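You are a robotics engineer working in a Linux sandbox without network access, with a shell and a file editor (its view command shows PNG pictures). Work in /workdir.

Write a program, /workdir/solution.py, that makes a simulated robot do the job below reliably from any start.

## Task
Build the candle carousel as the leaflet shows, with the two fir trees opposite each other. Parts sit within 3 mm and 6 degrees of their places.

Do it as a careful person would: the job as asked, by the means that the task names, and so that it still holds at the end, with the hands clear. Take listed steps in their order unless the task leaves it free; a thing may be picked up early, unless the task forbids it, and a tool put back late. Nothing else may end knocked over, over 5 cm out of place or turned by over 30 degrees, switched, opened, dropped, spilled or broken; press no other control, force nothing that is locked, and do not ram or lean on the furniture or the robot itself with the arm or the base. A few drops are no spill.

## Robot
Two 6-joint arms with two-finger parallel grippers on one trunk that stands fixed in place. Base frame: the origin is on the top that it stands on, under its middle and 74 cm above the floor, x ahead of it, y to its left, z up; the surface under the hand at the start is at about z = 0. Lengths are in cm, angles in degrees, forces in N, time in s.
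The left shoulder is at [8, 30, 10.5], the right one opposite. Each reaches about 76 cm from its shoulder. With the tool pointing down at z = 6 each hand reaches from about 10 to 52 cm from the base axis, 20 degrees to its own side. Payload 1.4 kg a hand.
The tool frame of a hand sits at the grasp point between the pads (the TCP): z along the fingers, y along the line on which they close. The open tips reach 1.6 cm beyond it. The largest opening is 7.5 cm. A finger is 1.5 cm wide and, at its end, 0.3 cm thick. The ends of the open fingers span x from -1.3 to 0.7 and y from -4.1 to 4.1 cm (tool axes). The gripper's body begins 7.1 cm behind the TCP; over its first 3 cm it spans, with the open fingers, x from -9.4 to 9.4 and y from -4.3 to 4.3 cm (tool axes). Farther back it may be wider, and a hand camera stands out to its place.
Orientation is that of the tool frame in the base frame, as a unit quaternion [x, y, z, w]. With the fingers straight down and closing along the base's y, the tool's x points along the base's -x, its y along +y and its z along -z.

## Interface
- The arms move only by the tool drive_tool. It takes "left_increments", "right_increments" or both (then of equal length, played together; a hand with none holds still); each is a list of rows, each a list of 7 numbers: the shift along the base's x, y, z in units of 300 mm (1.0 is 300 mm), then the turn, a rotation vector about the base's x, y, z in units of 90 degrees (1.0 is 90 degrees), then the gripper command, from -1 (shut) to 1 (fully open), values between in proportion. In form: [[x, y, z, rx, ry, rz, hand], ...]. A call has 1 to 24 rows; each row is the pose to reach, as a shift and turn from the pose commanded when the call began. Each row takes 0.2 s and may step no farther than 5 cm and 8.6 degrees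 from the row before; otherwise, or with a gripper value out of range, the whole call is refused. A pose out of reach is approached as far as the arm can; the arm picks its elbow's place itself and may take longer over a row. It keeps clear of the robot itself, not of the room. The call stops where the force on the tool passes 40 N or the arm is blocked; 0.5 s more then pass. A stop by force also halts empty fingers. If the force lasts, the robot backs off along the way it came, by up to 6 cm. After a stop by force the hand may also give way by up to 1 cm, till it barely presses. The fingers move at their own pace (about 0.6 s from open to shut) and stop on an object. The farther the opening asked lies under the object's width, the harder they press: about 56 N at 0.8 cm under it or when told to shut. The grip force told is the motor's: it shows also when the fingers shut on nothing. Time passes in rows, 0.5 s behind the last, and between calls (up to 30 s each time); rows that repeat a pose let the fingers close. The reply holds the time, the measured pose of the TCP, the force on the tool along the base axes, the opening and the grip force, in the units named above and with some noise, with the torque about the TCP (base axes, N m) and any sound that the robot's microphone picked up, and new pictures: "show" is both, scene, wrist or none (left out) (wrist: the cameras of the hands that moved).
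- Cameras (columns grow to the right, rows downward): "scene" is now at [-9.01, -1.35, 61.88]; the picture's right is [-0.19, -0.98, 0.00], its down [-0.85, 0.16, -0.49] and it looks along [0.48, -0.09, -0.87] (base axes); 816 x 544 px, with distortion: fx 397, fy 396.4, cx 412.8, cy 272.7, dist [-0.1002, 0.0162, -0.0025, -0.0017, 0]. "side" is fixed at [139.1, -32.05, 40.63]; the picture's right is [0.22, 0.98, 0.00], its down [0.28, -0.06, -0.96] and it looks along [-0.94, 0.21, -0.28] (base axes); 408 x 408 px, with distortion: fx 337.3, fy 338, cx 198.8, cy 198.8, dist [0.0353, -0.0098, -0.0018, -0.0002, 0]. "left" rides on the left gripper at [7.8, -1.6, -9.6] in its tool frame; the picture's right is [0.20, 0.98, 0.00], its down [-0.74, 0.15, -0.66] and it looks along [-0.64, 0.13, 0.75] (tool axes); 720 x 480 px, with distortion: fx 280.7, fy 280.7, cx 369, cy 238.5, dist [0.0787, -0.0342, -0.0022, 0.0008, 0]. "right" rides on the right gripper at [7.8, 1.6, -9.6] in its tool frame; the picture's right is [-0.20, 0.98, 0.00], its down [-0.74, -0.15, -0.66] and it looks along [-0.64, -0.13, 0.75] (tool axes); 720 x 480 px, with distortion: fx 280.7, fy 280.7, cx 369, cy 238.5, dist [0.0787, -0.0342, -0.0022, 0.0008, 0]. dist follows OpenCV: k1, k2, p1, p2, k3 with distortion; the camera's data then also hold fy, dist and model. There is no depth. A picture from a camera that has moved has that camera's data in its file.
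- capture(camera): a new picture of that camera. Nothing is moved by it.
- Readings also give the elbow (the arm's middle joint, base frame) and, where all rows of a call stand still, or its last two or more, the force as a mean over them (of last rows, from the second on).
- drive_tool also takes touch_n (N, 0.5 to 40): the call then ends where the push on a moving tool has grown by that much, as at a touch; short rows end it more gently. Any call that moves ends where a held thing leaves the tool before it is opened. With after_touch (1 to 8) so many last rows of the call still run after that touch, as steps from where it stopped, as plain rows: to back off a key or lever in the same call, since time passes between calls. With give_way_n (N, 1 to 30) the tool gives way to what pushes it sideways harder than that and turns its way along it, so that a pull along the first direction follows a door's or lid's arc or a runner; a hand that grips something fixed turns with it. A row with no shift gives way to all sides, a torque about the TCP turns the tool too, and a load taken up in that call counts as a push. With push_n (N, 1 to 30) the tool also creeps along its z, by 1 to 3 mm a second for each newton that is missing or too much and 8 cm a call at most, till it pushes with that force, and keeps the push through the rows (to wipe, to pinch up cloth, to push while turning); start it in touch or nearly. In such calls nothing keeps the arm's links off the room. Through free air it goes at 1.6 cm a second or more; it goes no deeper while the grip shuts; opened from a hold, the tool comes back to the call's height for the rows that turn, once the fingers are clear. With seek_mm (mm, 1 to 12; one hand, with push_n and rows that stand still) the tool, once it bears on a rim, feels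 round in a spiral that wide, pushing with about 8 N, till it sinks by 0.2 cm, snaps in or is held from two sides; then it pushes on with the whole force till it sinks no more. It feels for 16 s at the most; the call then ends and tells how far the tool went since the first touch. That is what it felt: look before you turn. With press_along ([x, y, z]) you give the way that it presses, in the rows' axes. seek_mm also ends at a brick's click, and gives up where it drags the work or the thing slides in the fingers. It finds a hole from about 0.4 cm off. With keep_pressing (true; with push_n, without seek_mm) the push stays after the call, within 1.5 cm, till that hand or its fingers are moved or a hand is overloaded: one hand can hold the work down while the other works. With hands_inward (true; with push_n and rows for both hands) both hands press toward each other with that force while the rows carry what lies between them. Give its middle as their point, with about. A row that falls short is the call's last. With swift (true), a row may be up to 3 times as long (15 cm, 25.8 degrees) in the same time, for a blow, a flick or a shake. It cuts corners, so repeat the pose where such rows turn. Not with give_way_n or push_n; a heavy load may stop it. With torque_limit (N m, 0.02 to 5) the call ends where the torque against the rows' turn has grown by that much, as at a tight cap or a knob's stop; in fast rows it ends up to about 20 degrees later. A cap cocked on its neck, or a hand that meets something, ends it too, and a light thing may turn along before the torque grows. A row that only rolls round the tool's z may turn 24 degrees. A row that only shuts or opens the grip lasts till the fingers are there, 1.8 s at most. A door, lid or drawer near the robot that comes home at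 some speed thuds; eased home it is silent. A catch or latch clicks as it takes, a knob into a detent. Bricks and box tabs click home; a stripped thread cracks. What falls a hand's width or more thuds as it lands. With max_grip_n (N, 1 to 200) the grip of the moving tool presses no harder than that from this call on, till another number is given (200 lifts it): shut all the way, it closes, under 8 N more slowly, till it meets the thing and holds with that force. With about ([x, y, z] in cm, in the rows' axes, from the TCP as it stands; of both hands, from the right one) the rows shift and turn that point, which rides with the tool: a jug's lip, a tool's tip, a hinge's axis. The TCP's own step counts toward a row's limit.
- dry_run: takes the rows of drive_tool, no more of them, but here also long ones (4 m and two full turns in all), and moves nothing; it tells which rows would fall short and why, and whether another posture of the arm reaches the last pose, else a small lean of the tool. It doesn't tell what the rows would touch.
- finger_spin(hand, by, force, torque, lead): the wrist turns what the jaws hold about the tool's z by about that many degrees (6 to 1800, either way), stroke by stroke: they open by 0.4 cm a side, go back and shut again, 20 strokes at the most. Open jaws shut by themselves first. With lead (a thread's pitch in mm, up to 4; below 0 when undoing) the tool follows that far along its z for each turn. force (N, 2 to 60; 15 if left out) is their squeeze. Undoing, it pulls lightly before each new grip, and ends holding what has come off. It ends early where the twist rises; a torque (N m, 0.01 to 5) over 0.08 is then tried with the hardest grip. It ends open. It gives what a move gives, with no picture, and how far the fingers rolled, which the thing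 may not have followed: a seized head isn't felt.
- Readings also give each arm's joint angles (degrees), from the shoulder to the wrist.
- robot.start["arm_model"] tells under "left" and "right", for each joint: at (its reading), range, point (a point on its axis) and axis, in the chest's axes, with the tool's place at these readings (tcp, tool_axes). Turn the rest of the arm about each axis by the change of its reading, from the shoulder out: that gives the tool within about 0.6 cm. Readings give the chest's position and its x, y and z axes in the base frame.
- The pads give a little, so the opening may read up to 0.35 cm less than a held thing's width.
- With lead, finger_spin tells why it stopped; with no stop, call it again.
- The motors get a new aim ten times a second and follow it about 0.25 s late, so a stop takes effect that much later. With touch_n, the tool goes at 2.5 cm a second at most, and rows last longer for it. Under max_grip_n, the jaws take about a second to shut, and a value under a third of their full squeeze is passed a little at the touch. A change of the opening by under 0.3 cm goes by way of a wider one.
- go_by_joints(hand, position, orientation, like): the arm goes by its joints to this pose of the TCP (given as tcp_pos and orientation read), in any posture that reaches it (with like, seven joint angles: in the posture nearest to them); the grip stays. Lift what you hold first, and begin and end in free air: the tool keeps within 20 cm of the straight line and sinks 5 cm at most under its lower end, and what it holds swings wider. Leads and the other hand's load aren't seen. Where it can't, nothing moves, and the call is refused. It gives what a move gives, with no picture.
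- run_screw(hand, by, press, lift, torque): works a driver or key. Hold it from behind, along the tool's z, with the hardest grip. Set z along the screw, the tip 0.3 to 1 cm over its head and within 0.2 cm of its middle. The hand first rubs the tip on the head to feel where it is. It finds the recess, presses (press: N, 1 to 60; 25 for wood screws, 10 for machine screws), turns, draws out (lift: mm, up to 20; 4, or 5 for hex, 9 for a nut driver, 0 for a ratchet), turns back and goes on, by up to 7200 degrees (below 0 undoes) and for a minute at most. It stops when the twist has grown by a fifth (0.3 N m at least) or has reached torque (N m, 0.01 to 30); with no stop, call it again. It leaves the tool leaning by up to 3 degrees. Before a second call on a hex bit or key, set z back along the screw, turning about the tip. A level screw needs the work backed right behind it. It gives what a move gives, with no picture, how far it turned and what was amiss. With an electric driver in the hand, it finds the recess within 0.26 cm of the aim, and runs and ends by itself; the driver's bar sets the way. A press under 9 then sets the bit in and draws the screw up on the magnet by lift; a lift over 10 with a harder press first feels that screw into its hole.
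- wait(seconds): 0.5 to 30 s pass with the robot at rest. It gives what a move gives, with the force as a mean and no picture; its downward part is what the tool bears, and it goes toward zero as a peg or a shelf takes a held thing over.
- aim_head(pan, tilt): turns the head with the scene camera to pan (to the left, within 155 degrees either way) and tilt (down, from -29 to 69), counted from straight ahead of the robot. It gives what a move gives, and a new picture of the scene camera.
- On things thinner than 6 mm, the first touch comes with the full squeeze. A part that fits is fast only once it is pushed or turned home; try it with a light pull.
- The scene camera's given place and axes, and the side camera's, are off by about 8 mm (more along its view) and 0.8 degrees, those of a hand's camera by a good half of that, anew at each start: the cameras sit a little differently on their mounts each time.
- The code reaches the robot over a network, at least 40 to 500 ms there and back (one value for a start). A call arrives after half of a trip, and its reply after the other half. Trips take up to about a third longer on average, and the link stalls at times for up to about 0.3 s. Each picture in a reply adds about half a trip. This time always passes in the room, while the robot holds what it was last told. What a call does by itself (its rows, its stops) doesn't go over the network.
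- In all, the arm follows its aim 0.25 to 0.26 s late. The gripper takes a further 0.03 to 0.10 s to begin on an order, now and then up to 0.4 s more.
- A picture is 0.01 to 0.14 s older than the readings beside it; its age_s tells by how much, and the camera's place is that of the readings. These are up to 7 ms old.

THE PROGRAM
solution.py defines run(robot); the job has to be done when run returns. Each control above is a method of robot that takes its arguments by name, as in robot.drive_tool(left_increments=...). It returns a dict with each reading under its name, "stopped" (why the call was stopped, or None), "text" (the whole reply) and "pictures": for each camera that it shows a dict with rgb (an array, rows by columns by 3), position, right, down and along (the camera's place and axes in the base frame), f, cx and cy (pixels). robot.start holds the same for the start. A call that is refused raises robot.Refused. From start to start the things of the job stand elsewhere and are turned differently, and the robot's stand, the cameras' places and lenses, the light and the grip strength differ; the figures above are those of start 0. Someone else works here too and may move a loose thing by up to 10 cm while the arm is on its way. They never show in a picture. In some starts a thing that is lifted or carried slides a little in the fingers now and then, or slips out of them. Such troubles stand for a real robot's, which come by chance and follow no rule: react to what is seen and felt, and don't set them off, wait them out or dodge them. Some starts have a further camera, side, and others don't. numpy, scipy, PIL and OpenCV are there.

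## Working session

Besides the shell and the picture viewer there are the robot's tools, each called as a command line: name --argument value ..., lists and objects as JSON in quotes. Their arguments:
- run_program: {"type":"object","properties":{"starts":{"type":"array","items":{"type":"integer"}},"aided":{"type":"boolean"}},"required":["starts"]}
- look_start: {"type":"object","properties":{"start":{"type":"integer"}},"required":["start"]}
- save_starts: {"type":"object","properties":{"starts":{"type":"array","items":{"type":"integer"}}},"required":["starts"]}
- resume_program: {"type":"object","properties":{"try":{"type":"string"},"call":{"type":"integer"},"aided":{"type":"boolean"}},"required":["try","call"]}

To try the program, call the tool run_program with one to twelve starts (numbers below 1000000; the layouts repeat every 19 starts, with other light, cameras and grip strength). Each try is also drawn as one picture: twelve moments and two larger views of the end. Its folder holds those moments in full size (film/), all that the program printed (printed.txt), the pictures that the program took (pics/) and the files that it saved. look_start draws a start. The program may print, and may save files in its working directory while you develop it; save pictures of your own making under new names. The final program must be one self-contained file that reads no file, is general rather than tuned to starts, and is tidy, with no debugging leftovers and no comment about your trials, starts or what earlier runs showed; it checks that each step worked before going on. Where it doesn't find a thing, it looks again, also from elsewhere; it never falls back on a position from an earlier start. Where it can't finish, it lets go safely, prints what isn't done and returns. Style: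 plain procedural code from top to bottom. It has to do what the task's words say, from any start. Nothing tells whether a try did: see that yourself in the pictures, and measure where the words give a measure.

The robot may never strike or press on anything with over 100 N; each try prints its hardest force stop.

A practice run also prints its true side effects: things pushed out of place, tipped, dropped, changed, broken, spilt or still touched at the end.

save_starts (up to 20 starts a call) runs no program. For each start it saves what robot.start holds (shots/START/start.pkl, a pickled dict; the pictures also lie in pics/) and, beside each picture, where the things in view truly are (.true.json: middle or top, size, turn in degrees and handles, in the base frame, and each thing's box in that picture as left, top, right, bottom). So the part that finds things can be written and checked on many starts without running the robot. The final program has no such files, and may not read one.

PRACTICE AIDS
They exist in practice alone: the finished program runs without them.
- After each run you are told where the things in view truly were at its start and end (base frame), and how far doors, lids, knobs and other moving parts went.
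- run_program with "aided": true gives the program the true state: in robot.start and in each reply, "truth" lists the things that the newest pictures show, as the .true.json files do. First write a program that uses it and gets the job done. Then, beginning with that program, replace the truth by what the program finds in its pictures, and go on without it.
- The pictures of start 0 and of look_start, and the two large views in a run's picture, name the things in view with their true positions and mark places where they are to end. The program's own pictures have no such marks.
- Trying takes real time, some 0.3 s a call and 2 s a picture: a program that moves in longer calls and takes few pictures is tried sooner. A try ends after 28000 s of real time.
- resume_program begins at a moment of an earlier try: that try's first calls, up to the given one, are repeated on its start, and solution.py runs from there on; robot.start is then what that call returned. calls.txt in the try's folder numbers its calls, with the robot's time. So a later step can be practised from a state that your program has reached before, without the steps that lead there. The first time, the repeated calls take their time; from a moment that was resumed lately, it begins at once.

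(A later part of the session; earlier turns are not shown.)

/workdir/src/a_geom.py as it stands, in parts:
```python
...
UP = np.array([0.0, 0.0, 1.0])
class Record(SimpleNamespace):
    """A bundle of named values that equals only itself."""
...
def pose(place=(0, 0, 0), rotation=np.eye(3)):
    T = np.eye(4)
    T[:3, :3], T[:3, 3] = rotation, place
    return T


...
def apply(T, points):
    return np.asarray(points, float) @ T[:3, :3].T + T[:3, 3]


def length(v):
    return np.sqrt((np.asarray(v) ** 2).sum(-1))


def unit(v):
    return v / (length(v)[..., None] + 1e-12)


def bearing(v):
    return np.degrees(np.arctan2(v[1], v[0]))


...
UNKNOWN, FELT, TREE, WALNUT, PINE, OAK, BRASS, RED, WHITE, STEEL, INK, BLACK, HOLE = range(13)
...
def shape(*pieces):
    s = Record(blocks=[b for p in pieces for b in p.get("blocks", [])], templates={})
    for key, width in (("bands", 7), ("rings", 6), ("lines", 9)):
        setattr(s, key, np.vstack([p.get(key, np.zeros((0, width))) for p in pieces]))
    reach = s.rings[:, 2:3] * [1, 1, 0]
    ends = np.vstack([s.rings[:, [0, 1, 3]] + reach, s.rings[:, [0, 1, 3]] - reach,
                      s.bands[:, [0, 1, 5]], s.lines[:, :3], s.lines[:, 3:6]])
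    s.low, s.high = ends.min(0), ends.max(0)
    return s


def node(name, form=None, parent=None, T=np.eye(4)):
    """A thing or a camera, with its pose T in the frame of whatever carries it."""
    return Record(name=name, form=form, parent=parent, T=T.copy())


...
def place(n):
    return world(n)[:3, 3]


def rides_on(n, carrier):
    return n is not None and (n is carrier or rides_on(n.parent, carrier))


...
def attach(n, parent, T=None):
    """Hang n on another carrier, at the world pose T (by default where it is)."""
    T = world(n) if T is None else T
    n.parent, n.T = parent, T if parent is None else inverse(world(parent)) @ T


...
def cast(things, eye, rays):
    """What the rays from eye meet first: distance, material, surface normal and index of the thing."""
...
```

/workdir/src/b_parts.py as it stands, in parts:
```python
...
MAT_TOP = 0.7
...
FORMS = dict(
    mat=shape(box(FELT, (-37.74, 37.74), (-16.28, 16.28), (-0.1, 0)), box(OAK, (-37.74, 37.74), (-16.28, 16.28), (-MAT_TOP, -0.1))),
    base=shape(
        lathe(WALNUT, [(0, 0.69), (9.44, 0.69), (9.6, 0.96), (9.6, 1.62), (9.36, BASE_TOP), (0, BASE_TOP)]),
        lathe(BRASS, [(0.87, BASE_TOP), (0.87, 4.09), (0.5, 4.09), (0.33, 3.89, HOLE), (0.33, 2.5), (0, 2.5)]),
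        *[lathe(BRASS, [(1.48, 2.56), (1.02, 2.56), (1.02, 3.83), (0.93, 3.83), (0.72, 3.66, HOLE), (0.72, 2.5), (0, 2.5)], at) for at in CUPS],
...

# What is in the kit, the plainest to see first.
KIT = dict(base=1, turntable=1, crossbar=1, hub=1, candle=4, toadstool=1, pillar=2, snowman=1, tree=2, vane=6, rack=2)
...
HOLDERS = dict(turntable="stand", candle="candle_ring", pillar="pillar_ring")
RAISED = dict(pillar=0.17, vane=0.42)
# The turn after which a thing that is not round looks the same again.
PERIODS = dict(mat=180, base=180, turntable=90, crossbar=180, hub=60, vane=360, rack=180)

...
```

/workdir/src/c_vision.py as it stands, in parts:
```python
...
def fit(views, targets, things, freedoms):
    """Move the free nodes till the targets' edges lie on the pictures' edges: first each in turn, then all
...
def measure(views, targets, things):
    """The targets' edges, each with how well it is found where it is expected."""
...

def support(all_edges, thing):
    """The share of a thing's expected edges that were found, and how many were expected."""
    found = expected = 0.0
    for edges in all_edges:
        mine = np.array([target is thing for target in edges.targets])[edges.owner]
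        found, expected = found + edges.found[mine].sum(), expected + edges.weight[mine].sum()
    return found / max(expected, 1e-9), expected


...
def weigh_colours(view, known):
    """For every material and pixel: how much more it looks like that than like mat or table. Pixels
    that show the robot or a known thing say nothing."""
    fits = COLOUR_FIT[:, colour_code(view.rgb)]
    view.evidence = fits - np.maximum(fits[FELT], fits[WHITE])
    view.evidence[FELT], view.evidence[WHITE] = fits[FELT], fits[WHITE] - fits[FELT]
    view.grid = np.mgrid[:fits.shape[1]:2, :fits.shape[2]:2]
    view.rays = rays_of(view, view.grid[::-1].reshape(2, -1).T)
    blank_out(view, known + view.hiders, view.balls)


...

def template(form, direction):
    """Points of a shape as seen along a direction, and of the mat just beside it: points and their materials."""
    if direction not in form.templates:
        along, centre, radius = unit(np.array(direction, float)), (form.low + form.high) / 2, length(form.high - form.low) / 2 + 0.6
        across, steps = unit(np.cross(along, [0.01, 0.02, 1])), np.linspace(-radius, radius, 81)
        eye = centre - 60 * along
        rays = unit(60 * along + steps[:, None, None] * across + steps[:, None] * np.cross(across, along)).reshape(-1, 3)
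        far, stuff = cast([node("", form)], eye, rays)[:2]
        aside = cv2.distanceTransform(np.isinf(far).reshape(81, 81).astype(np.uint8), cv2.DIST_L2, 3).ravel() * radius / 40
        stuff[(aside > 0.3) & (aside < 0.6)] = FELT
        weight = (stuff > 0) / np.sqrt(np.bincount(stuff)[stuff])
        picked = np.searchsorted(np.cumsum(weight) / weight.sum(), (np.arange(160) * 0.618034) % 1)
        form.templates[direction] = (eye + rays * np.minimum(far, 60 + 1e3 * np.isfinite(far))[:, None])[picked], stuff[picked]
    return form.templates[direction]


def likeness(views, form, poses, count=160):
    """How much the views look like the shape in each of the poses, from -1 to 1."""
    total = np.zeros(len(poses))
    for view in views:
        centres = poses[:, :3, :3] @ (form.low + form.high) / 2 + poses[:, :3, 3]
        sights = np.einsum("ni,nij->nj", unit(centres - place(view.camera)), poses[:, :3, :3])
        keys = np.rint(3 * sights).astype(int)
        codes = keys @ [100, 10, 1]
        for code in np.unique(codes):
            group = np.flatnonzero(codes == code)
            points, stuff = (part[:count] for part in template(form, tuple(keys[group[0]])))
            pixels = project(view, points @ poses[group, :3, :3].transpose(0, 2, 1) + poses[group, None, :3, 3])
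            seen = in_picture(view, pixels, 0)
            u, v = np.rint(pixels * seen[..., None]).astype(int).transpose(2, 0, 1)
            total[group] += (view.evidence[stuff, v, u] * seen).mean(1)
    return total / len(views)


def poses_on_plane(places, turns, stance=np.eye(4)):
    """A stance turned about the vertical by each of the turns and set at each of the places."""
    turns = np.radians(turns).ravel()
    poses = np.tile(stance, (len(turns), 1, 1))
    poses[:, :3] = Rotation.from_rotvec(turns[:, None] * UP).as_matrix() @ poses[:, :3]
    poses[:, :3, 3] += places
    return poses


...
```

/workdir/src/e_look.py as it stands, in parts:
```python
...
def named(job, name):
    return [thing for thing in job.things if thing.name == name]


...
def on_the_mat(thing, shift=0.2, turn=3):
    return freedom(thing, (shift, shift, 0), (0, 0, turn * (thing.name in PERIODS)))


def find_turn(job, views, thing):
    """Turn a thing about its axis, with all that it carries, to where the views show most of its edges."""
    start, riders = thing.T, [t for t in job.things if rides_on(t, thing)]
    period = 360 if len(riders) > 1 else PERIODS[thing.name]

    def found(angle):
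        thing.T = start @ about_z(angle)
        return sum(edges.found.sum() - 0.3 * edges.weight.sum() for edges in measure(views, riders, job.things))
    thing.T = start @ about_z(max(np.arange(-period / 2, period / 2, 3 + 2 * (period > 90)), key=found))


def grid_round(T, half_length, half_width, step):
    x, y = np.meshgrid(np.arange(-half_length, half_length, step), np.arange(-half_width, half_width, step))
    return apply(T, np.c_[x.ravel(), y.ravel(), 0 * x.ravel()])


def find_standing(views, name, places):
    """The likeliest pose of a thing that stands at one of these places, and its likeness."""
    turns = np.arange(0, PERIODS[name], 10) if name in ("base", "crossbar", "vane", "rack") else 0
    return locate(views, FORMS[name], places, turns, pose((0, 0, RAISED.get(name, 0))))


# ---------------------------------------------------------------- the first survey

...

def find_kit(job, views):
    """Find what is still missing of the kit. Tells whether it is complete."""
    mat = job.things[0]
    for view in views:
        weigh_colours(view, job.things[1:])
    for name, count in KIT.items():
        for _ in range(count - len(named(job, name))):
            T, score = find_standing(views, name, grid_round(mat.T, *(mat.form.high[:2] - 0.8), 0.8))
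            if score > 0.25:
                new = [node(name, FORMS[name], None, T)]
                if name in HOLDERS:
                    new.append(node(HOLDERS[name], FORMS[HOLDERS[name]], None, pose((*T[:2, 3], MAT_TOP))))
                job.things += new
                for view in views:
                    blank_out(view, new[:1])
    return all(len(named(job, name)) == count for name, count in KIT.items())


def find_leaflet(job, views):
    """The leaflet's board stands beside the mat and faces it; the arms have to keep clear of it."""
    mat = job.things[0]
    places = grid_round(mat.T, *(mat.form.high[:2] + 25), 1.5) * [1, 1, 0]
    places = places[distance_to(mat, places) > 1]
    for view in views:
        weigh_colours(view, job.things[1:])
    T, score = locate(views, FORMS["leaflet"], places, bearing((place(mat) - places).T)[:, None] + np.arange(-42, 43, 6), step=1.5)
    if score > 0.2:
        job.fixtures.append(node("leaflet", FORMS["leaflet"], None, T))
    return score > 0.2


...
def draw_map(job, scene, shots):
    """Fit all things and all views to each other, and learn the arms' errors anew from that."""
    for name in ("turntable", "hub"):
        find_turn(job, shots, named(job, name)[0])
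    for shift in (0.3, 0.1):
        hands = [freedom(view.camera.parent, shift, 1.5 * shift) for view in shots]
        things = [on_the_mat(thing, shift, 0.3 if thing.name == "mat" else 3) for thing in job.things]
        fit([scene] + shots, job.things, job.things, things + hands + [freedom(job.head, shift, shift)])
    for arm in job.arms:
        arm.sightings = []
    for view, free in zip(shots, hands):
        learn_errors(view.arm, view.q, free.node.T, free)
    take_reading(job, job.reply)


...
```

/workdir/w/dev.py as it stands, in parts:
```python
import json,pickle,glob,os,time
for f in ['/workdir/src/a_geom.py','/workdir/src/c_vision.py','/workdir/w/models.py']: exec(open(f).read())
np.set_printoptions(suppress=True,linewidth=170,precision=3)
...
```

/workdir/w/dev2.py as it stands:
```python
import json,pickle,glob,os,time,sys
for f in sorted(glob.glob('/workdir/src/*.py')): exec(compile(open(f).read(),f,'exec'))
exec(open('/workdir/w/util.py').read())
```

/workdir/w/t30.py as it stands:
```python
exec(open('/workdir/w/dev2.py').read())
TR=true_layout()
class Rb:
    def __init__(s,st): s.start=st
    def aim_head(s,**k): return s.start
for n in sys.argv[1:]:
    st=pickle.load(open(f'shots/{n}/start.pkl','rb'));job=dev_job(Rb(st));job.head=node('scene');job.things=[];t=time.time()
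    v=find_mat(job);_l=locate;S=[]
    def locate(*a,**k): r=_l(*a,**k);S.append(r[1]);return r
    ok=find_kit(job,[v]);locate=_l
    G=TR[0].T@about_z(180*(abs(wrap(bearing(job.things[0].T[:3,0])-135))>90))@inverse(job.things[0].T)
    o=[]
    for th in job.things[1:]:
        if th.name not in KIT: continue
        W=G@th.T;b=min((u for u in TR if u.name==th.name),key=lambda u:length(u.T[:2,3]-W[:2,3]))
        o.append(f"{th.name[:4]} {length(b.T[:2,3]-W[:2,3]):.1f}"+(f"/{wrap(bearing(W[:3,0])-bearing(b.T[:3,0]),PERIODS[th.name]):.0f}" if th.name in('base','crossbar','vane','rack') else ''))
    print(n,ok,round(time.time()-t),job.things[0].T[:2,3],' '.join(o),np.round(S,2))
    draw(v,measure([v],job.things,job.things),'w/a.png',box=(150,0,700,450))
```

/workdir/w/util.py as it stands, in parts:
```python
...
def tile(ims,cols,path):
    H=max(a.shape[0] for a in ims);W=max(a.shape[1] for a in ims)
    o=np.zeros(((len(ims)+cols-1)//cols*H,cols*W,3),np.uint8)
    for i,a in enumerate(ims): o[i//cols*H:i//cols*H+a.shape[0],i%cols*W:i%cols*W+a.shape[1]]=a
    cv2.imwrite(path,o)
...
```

View /workdir/w/a.png

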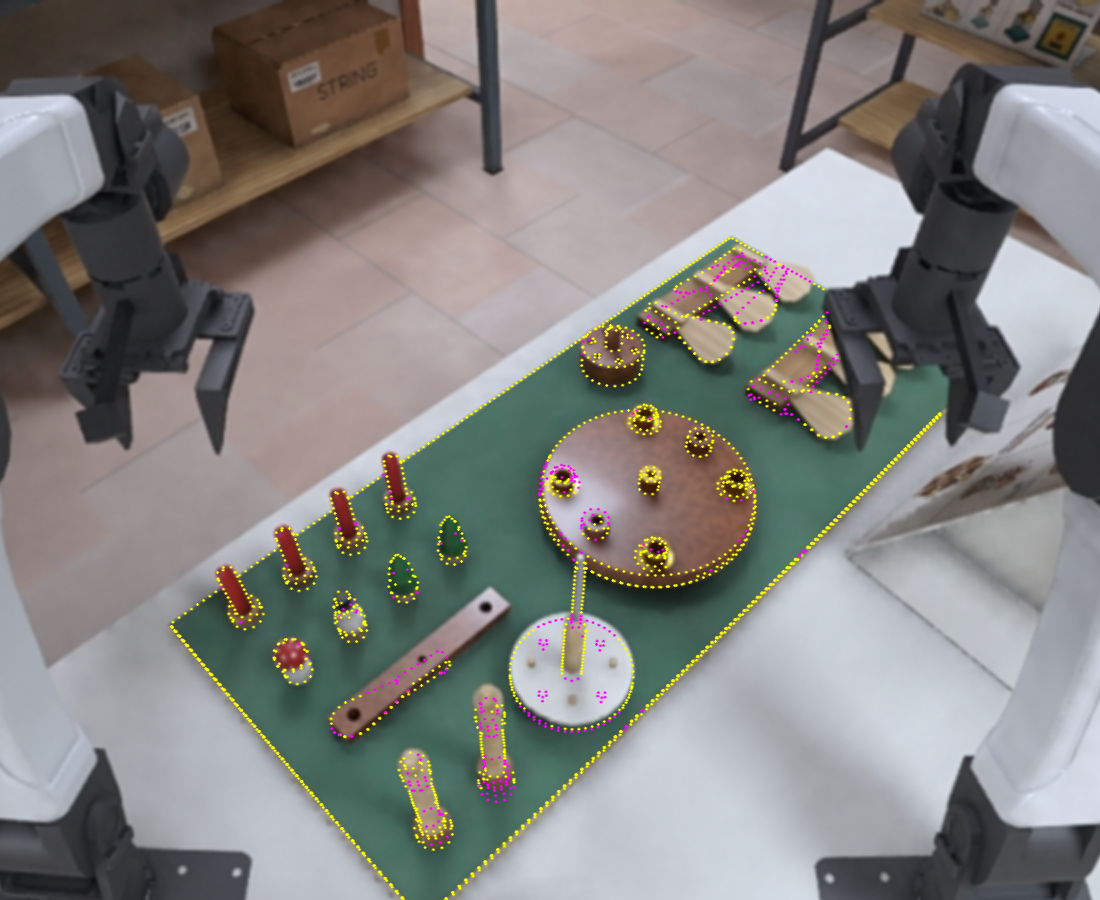

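```bash
cd /workdir; python3 - <<'E'
p='src/c_vision.py';s=open(p).read()
s=s.replace('''    view.evidence = fits - np.maximum(fits[FELT], fits[WHITE])
    view.evidence[FELT], view.evidence[WHITE] = fits[FELT], fits[WHITE] - fits[FELT]
''','''    view.evidence = (1 + fits - fits[WHITE]) / 2 - fits[FELT]
    view.evidence[WHITE] += fits[WHITE] / 2
    view.evidence[FELT] = 1.5 * fits[FELT] - 0.5
''')
s=s[:s.index("def poses_on_plane")]+'''def likely_poses(views, form, places, turns, stance, count):
    """The stance is tried at every place with each of its turns about the vertical: the likeliest distinct poses."""
    turns = np.radians(turns) * np.ones((len(places), 1))
    poses = np.tile(stance, (turns.size, 1, 1))
    poses[:, :3] = Rotation.from_rotvec(turns.reshape(-1, 1) * UP).as_matrix() @ poses[:, :3]
    poses[:, :3, 3] += np.repeat(places, turns.shape[1], 0)
    for samples, keep in ((24, 4000), (160, 2000)):
        poses = poses[np.argsort(-likeness(views, form, poses, samples))[:keep]]
    centres, best = poses[:, :3, :3] @ (form.low + form.high) / 2 + poses[:, :3, 3], []
    while len(poses) and len(best) < count:
        best.append(poses[0])
        distinct = (length(centres - centres[0]) > 1.8) | (np.abs(poses[:, :3, :3] - poses[0, :3, :3]).max((1, 2)) > 0.5)
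        poses, centres = poses[distinct], centres[distinct]
    return best
'''
open(p,'w').write(s)
p='src/e_look.py';s=open(p).read()
a=s.index("def find_standing");b=s.index("# ---------------------------------------------------------------- the first survey")
s=s[:a]+'''def candidates(views, name, places, known, count):
    """Things of this kind as they might stand at the places, each fitted to the views, with the share of its edges found."""
    turns = np.arange(0, PERIODS[name], 10) if name in ("crossbar", "vane", "rack") else 0
    found = []
    for T in likely_poses(views, FORMS[name], places, turns, pose((0, 0, RAISED.get(name, 0))), count):
        thing = node(name, FORMS[name], None, T)
        for _ in range(2):
            edges = fit(views, [thing], known + [thing], [on_the_mat(thing, 0.5, 5)])
            if name != "base":
                break
            find_turn(views, thing, known + [thing])
        thing.share = support(edges, thing)[0]
        found.append(thing)
    return found


def merit_of(views, thing):
    return thing.share + likeness(views, thing.form, thing.T[None])[0]


'''+s[b:]
s=s.replace("def find_turn(job, views, thing):","def find_turn(views, thing, things):").replace("[t for t in job.things if rides_on(t, thing)]\n    period","[t for t in things if rides_on(t, thing)]\n    period").replace("measure(views, riders, job.things))","measure(views, riders, things))").replace("find_turn(job, shots, named(job, name)[0])","find_turn(shots, named(job, name)[0], job.things)")
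a=s.index("def find_kit");b=s.index("def find_leaflet")
s=s[:a]+'''def find_kit(job, views):
    """Find what is still missing of the kit. Tells whether it is complete."""
    mat = job.things[0]
    places = grid_round(mat.T, *(mat.form.high[:2] - 0.8), 0.8)
    for view in views:
        weigh_colours(view, job.things[1:])
    for name, count in KIT.items():
        missing = count - len(named(job, name))
        found = candidates(views, name, places, job.things, 3 + 4 * missing) if missing else []
        for _ in range(missing):
            thing = max(found, key=lambda thing: merit_of(views, thing))
            if merit_of(views, thing) > 0.85:
                job.things.append(thing)
                if name in HOLDERS:
                    job.things.append(node(HOLDERS[name], FORMS[HOLDERS[name]], None, pose((*thing.T[:2, 3], MAT_TOP))))
                for view in views:
                    blank_out(view, [thing])
    return all(len(named(job, name)) == count for name, count in KIT.items())


'''+s[b:]
s=s.replace('''    T, score = locate(views, FORMS["leaflet"], places, bearing((place(mat) - places).T)[:, None] + np.arange(-42, 43, 6), step=1.5)
''','''    T = likely_poses(views, FORMS["leaflet"], places, bearing((place(mat) - places).T)[:, None] + np.arange(-42, 43, 6), np.eye(4), 1)[0]
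    T = likely_poses(views, FORMS["leaflet"], grid_round(T, 3, 3, 0.4), bearing(T[:, 0]) + np.arange(-8, 8.1), np.eye(4), 1)[0]
    score = likeness(views, FORMS["leaflet"], T[None])[0]
''')
open(p,'w').write(s)
p='w/t30.py';s=open(p).read()
s=s.replace("""_l=locate;S=[]
    def locate(*a,**k): r=_l(*a,**k);S.append(r[1]);return r
    ok=find_kit(job,[v]);locate=_l""","""_b=blank_out;S=[]
    def blank_out(v,t,*a):
        if not a: S.append(f'{t[0].share:.2f}+{merit_of([v],t[0])-t[0].share:.2f}'.replace('0.','.'))
        _b(v,t,*a)
    ok=find_kit(job,[v]);blank_out=_b""").replace("np.round(S,2)","'\\n   ',*S")
open(p,'w').write(s)
E
export OMP_NUM_THREADS=1; python3 w/t30.py 2 0 100 15 1
```

```text
2 False 13 [44.4  -7.64] base 0.1/0 turn 0.1 cros 0.0/-0 hub 0.2 cand 0.1 cand 0.1 cand 0.1 cand 0.0 toad 0.1 pill 0.0 pill 1.0 snow 0.1 tree 0.0 tree 0.0 vane 1.3/12 vane 1.2/11 vane 1.5/-12 rack 1.9/0 
    .50+.48 .56+.60 .61+.53 .58+.66 .52+.49 .52+.49 .52+.48 .51+.49 .61+.69 .49+.57 .37+.57 .55+.56 .59+.56 .64+.51 .48+.56 .45+.52 .45+.51 .51+.38
0 False 11 [43.32 -7.54] base 0.1/0 turn 0.1 cros 0.0/-0 hub 0.1 cand 0.1 cand 0.1 cand 0.2 cand 0.6 toad 0.1 pill 0.1 pill 1.0 snow 0.0 tree 0.0 tree 0.1 vane 0.1/1 vane 1.4/11 vane 0.9/-8 rack 1.9/1 rack 1.9/-0 
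    .55+.55 .63+.73 .65+.62 .62+.76 .58+.45 .55+.47 .54+.44 .45+.47 .68+.75 .55+.66 .42+.64 .63+.67 .66+.61 .66+.56 .54+.59 .49+.63 .49+.56 .53+.43 .53+.37
100 False 11 [42.69 -8.12] base 0.2/-0 turn 0.1 cros 0.0/-0 hub 0.2 cand 0.2 cand 0.1 cand 0.1 toad 0.1 pill 0.0 pill 1.0 snow 0.1 tree 0.1 tree 0.0 vane 0.3/-1 vane 1.4/12 vane 0.1/1 vane 0.1/2 rack 1.9/0 rack 1.8/-0 
    .53+.62 .61+.72 .66+.67 .62+.78 .51+.49 .54+.45 .52+.43 .64+.75 .53+.68 .38+.68 .63+.71 .62+.66 .60+.62 .50+.59 .46+.63 .55+.51 .47+.55 .56+.42 .56+.35
15 False 11 [44.47 -8.53] base 0.1/0 turn 0.1 hub 0.1 cand 0.1 cand 0.1 cand 0.1 cand 0.1 toad 0.1 pill 1.0 pill 1.0 snow 0.1 tree 0.0 tree 0.0 vane 1.4/11 vane 0.1/-1 vane 1.3/10 
    .51+.46 .50+.50 .58+.57 .53+.51 .56+.47 .55+.47 .54+.47 .55+.60 .39+.53 .38+.50 .51+.48 .56+.41 .55+.40 .48+.46 .53+.39 .45+.45
1 False 11 [42.24 -7.58] base 0.1/0 turn 0.1 cros 0.0/-0 hub 0.2 cand 0.3 cand 0.1 cand 0.0 cand 0.1 toad 0.1 pill 0.0 pill 0.0 snow 0.1 tree 0.0 tree 0.1 vane 1.3/11 vane 1.2/11 vane 1.5/-12 rack 1.9/0 rack 1.8/0 
    .54+.57 .63+.68 .66+.67 .65+.79 .48+.52 .53+.47 .53+.47 .47+.40 .67+.78 .53+.65 .50+.68 .61+.58 .65+.64 .67+.60 .48+.65 .43+.59 .40+.62 .56+.46 .52+.39
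```

```bash
cd /workdir; python3 - <<'E'
p='src/a_geom.py';s=open(p).read()
s=s.replace(", templates={})",")")
open(p,'w').write(s)
p='src/b_parts.py';s=open(p).read()
a=s.index("# What is in the kit");b=s.index("# The turn after which")
s=s[:a]+'''
def group(*members):
    """Things that are sought together: the name of each and its place in the frame of the first."""
    things = [node(name, FORMS[name], None, pose(at)) for name, at in members]
    corners = np.vstack([apply(t.T, [t.form.low, t.form.high]) for t in things])
    return Record(things=things, middle=(corners.min(0) + corners.max(0)) / 2, size=length(np.ptp(corners, axis=0)), templates={})


ALONE = {name: group((name, 0)) for name in FORMS}
# The kit as it is laid out, the plainest to see first, and how many there are of each.
KIT = [(ALONE["base"], 1), (group(("stand", 0), ("turntable", 0)), 1),
       (group(("rack", 0), *[("vane", (0, y, 0.42)) for y in (-7, 0, 7)]), 2), (ALONE["crossbar"], 1), (ALONE["hub"], 1),
       (group(("candle_ring", 0), ("candle", 0)), 4), (group(("pillar_ring", 0), ("pillar", (0, 0, 0.17))), 2),
       (ALONE["toadstool"], 1), (ALONE["snowman"], 1), (ALONE["tree"], 2)]
'''+s[b:]
s=s.replace("rack=180","rack=360")
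open(p,'w').write(s)
p='src/c_vision.py';s=open(p).read()
s=s.replace("def template(form, direction):","def template(sought, direction):").replace("Points of a shape as seen","Points of a group as seen").replace("form.templates","sought.templates")
s=s.replace("along, centre, radius = unit(np.array(direction, float)), (form.low + form.high) / 2, length(form.high - form.low) / 2 + 0.6","along, radius = unit(np.array(direction, float)), sought.size / 2 + 0.6")
s=s.replace("eye = centre - 60 * along","eye = sought.middle - 60 * along").replace('cast([node("", form)], eye, rays)','cast(sought.things, eye, rays)')
s=s.replace("def likeness(views, form,","def likeness(views, sought,").replace("look like the shape in","look like the group in").replace("@ (form.low + form.high) / 2 + poses","@ sought.middle + poses").replace("template(form, tuple","template(sought, tuple")
s=s.replace("group = np.flatnonzero(codes == code)","alike = np.flatnonzero(codes == code)").replace("keys[group[0]]","keys[alike[0]]").replace("poses[group,","poses[alike,").replace("total[group]","total[alike]")
s=s.replace("def likely_poses(views, form,","def likely_poses(views, sought,").replace("likeness(views, form, poses, samples)","likeness(views, sought, poses, samples)")
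open(p,'w').write(s)
p='src/e_look.py';s=open(p).read()
a=s.index("def candidates");b=s.index("# ---------------------------------------------------------------- the first survey")
s=s[:a]+'''def candidates(views, sought, places, known, count):
    """The group as it might stand at the places: its things fitted to the views, and the share of their edges found."""
    name, found = sought.things[0].name, []
    turns = np.arange(0, PERIODS[name], 8) if name in ("crossbar", "vane", "rack") else 0
    for T in likely_poses(views, sought, places, turns, np.eye(4), count):
        first = node(name, FORMS[name], None, T)
        things = [first] + [node(t.name, t.form, first, t.T) for t in sought.things[1:]]
        edges = fit(views, things, known + things, [on_the_mat(first, 0.5, 5)])
        if name == "base":
            find_turn(views, first, known + things)
            edges = fit(views, things, known + things, [on_the_mat(first)])
        found.append(Record(things=things, share=support(edges, *things)[0]))
    return found


def best_candidate(views, sought, found):
    """The candidate whose colours and edges fit best, if they fit at all."""
    merits = likeness(views, sought, np.array([c.things[0].T for c in found])) + [c.share for c in found]
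    return found[merits.argmax()].things if merits.max() > 0.75 else []


'''+s[b:]
a=s.index("    for name, count in KIT.items():");b=s.index("def find_leaflet")
s=s[:a]+'''    for sought, count in KIT:
        missing = count - len(named(job, sought.things[0].name))
        found = candidates(views, sought, places, job.things, 3 + 3 * missing) if missing else []
        for _ in range(missing):
            things = best_candidate(views, sought, found)
            job.things += things
            for thing in things:
                attach(thing, None)
            for view in views:
                blank_out(view, things)
    return all(len(named(job, sought.things[0].name)) == count for sought, count in KIT)


'''+s[b:]
s=s.replace('views, FORMS["leaflet"]','views, ALONE["leaflet"]')
open(p,'w').write(s)
p='src/c_vision.py';s=open(p).read()
s=s.replace('''def support(all_edges, thing):
    """The share of a thing's''','''def support(all_edges, *things):
    """The share of the things\'''').replace("[target is thing for target in edges.targets]","[target in things for target in edges.targets]")
open(p,'w').write(s)
p='w/t30.py';s=open(p).read()
a=s.index("_b=blank_out");b=s.index("    G=TR")
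s=s[:a]+'''_b=best_candidate;S=[]
    def best_candidate(views,sought,found):
        m=np.sort(likeness(views,sought,np.array([c.things[0].T for c in found]))+[c.share for c in found]);S.append(f'{sought.things[-1].name[:4]} {m[-1]:.2f}>{m[-2]:.2f}'.replace('0.','.'));return _b(views,sought,found)
    ok=find_kit(job,[v]);best_candidate=_b
'''+s[b:].replace("if th.name not in KIT: continue","if 'ring' in th.name or th.name=='stand': continue")
open(p,'w').write(s)
E
export OMP_NUM_THREADS=1; python3 w/t30.py 2 0 100 15 7 1
```

```text
2 True 8 [44.4  -7.64] base 0.1/0 turn 0.1 rack 0.1/0 vane 0.1/0 vane 0.1/0 vane 0.1/0 rack 0.1/-0 vane 0.1/-0 vane 0.1/-0 vane 0.1/-0 cros 0.0/-0 hub 0.2 cand 0.1 cand 0.0 cand 0.0 cand 0.1 pill 0.1 pill 0.1 toad 0.1 snow 0.1 tree 0.0 tree 0.0 
    base .98>.98 turn 1.17>.58 vane 1.24>1.24 vane .99>.78 cros 1.15>.83 hub 1.25>1.24 cand 1.39>1.31 cand 1.31>1.27 cand 1.27>1.19 cand 1.19>.84 pill 1.17>1.10 pill 1.10>.77 toad 1.31>.60 snow 1.11>.68 tree 1.16>1.16 tree 1.15>.90
0 True 7 [43.32 -7.54] base 0.1/0 turn 0.1 rack 0.1/-0 vane 0.1/-0 vane 0.1/-0 vane 0.1/-0 rack 0.1/-0 vane 0.1/-0 vane 0.1/-0 vane 0.1/-0 cros 0.0/-0 hub 0.1 cand 0.0 cand 0.1 cand 0.1 cand 0.0 pill 0.1 pill 0.1 toad 0.1 snow 0.0 tree 0.0 tree 0.1 
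    base 1.11>1.10 turn 1.36>.61 vane 1.36>1.35 vane 1.09>.78 cros 1.27>1.26 hub 1.38>1.38 cand 1.40>1.39 cand 1.39>1.29 cand 1.29>1.27 cand 1.27>.92 pill 1.24>1.21 pill 1.21>.79 toad 1.43>.67 snow 1.29>.71 tree 1.27>1.22 tree 1.22>.99
100 True 8 [42.69 -8.12] base 0.2/-0 turn 0.1 rack 0.2/-0 vane 0.2/-0 vane 0.2/-0 vane 0.2/-0 rack 0.2/-0 vane 0.2/-0 vane 0.2/-0 vane 0.2/-0 cros 0.0/-0 hub 0.2 cand 0.1 cand 0.0 cand 0.0 cand 0.0 pill 0.1 pill 0.0 toad 0.1 snow 0.1 tree 0.1 tree 0.0 
    base 1.14>1.14 turn 1.33>1.33 vane 1.38>1.37 vane 1.06>.76 cros 1.33>1.33 hub 1.40>1.39 cand 1.43>1.39 cand 1.38>1.36 cand 1.36>1.31 cand 1.31>.99 pill 1.32>1.28 pill 1.28>.83 toad 1.39>.96 snow 1.34>.81 tree 1.28>1.22 tree 1.22>.94
15 True 8 [44.47 -8.53] base 0.1/0 turn 0.1 rack 0.0/-0 vane 0.0/-0 vane 0.0/-0 vane 0.0/-0 rack 0.0/-0 vane 0.0/-0 vane 0.0/-0 vane 0.1/-0 cros 0.0/-0 hub 0.1 cand 0.1 cand 0.1 cand 0.0 cand 0.1 pill 0.1 pill 0.1 toad 0.1 snow 0.1 tree 0.0 tree 0.0 
    base .97>.97 turn 1.00>.57 vane 1.07>1.07 vane .88>.69 cros .95>.51 hub 1.15>1.15 cand 1.27>1.22 cand 1.22>1.11 cand 1.11>1.10 cand 1.10>.76 pill 1.04>.98 pill .98>.68 toad 1.15>.51 snow .98>.43 tree .96>.95 tree .95>.71
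7 True 8 [43.68 -7.06] base 0.1/0 turn 0.1 rack 0.1/-0 vane 0.1/-0 vane 0.1/-0 vane 0.1/-0 rack 0.1/-0 vane 0.0/-0 vane 0.1/-0 vane 0.1/-0 cros 0.0/-0 hub 0.1 cand 0.0 cand 0.1 cand 0.0 cand 0.0 pill 0.1 pill 0.1 toad 0.1 snow 0.1 tree 0.0 tree 0.0 
    base 1.10>1.09 turn 1.21>.60 vane 1.35>1.35 vane 1.08>.82 cros 1.24>1.23 hub 1.36>1.35 cand 1.41>1.38 cand 1.38>1.34 cand 1.34>1.23 cand 1.23>.90 pill 1.25>1.18 pill 1.18>.83 toad 1.32>.74 snow 1.19>.56 tree 1.19>1.13 tree 1.13>.86
1 True 8 [42.24 -7.58] base 0.1/-0 turn 0.1 rack 0.2/-0 vane 0.2/-0 vane 0.2/-0 vane 0.2/-0 rack 0.2/-0 vane 0.2/-0 vane 0.2/-0 vane 0.2/-0 cros 0.0/-0 hub 0.2 cand 0.1 cand 0.1 cand 0.1 cand 0.1 pill 0.1 pill 0.1 toad 0.1 snow 0.1 tree 0.0 tree 0.1 
    base 1.11>1.11 turn 1.31>1.31 vane 1.38>1.37 vane 1.10>.78 cros 1.33>1.33 hub 1.43>1.41 cand 1.41>1.40 cand 1.40>1.35 cand 1.35>1.28 cand 1.28>.97 pill 1.31>1.26 pill 1.26>.86 toad 1.46>.56 snow 1.19>.58 tree 1.29>1.28 tree 1.27>.91
```

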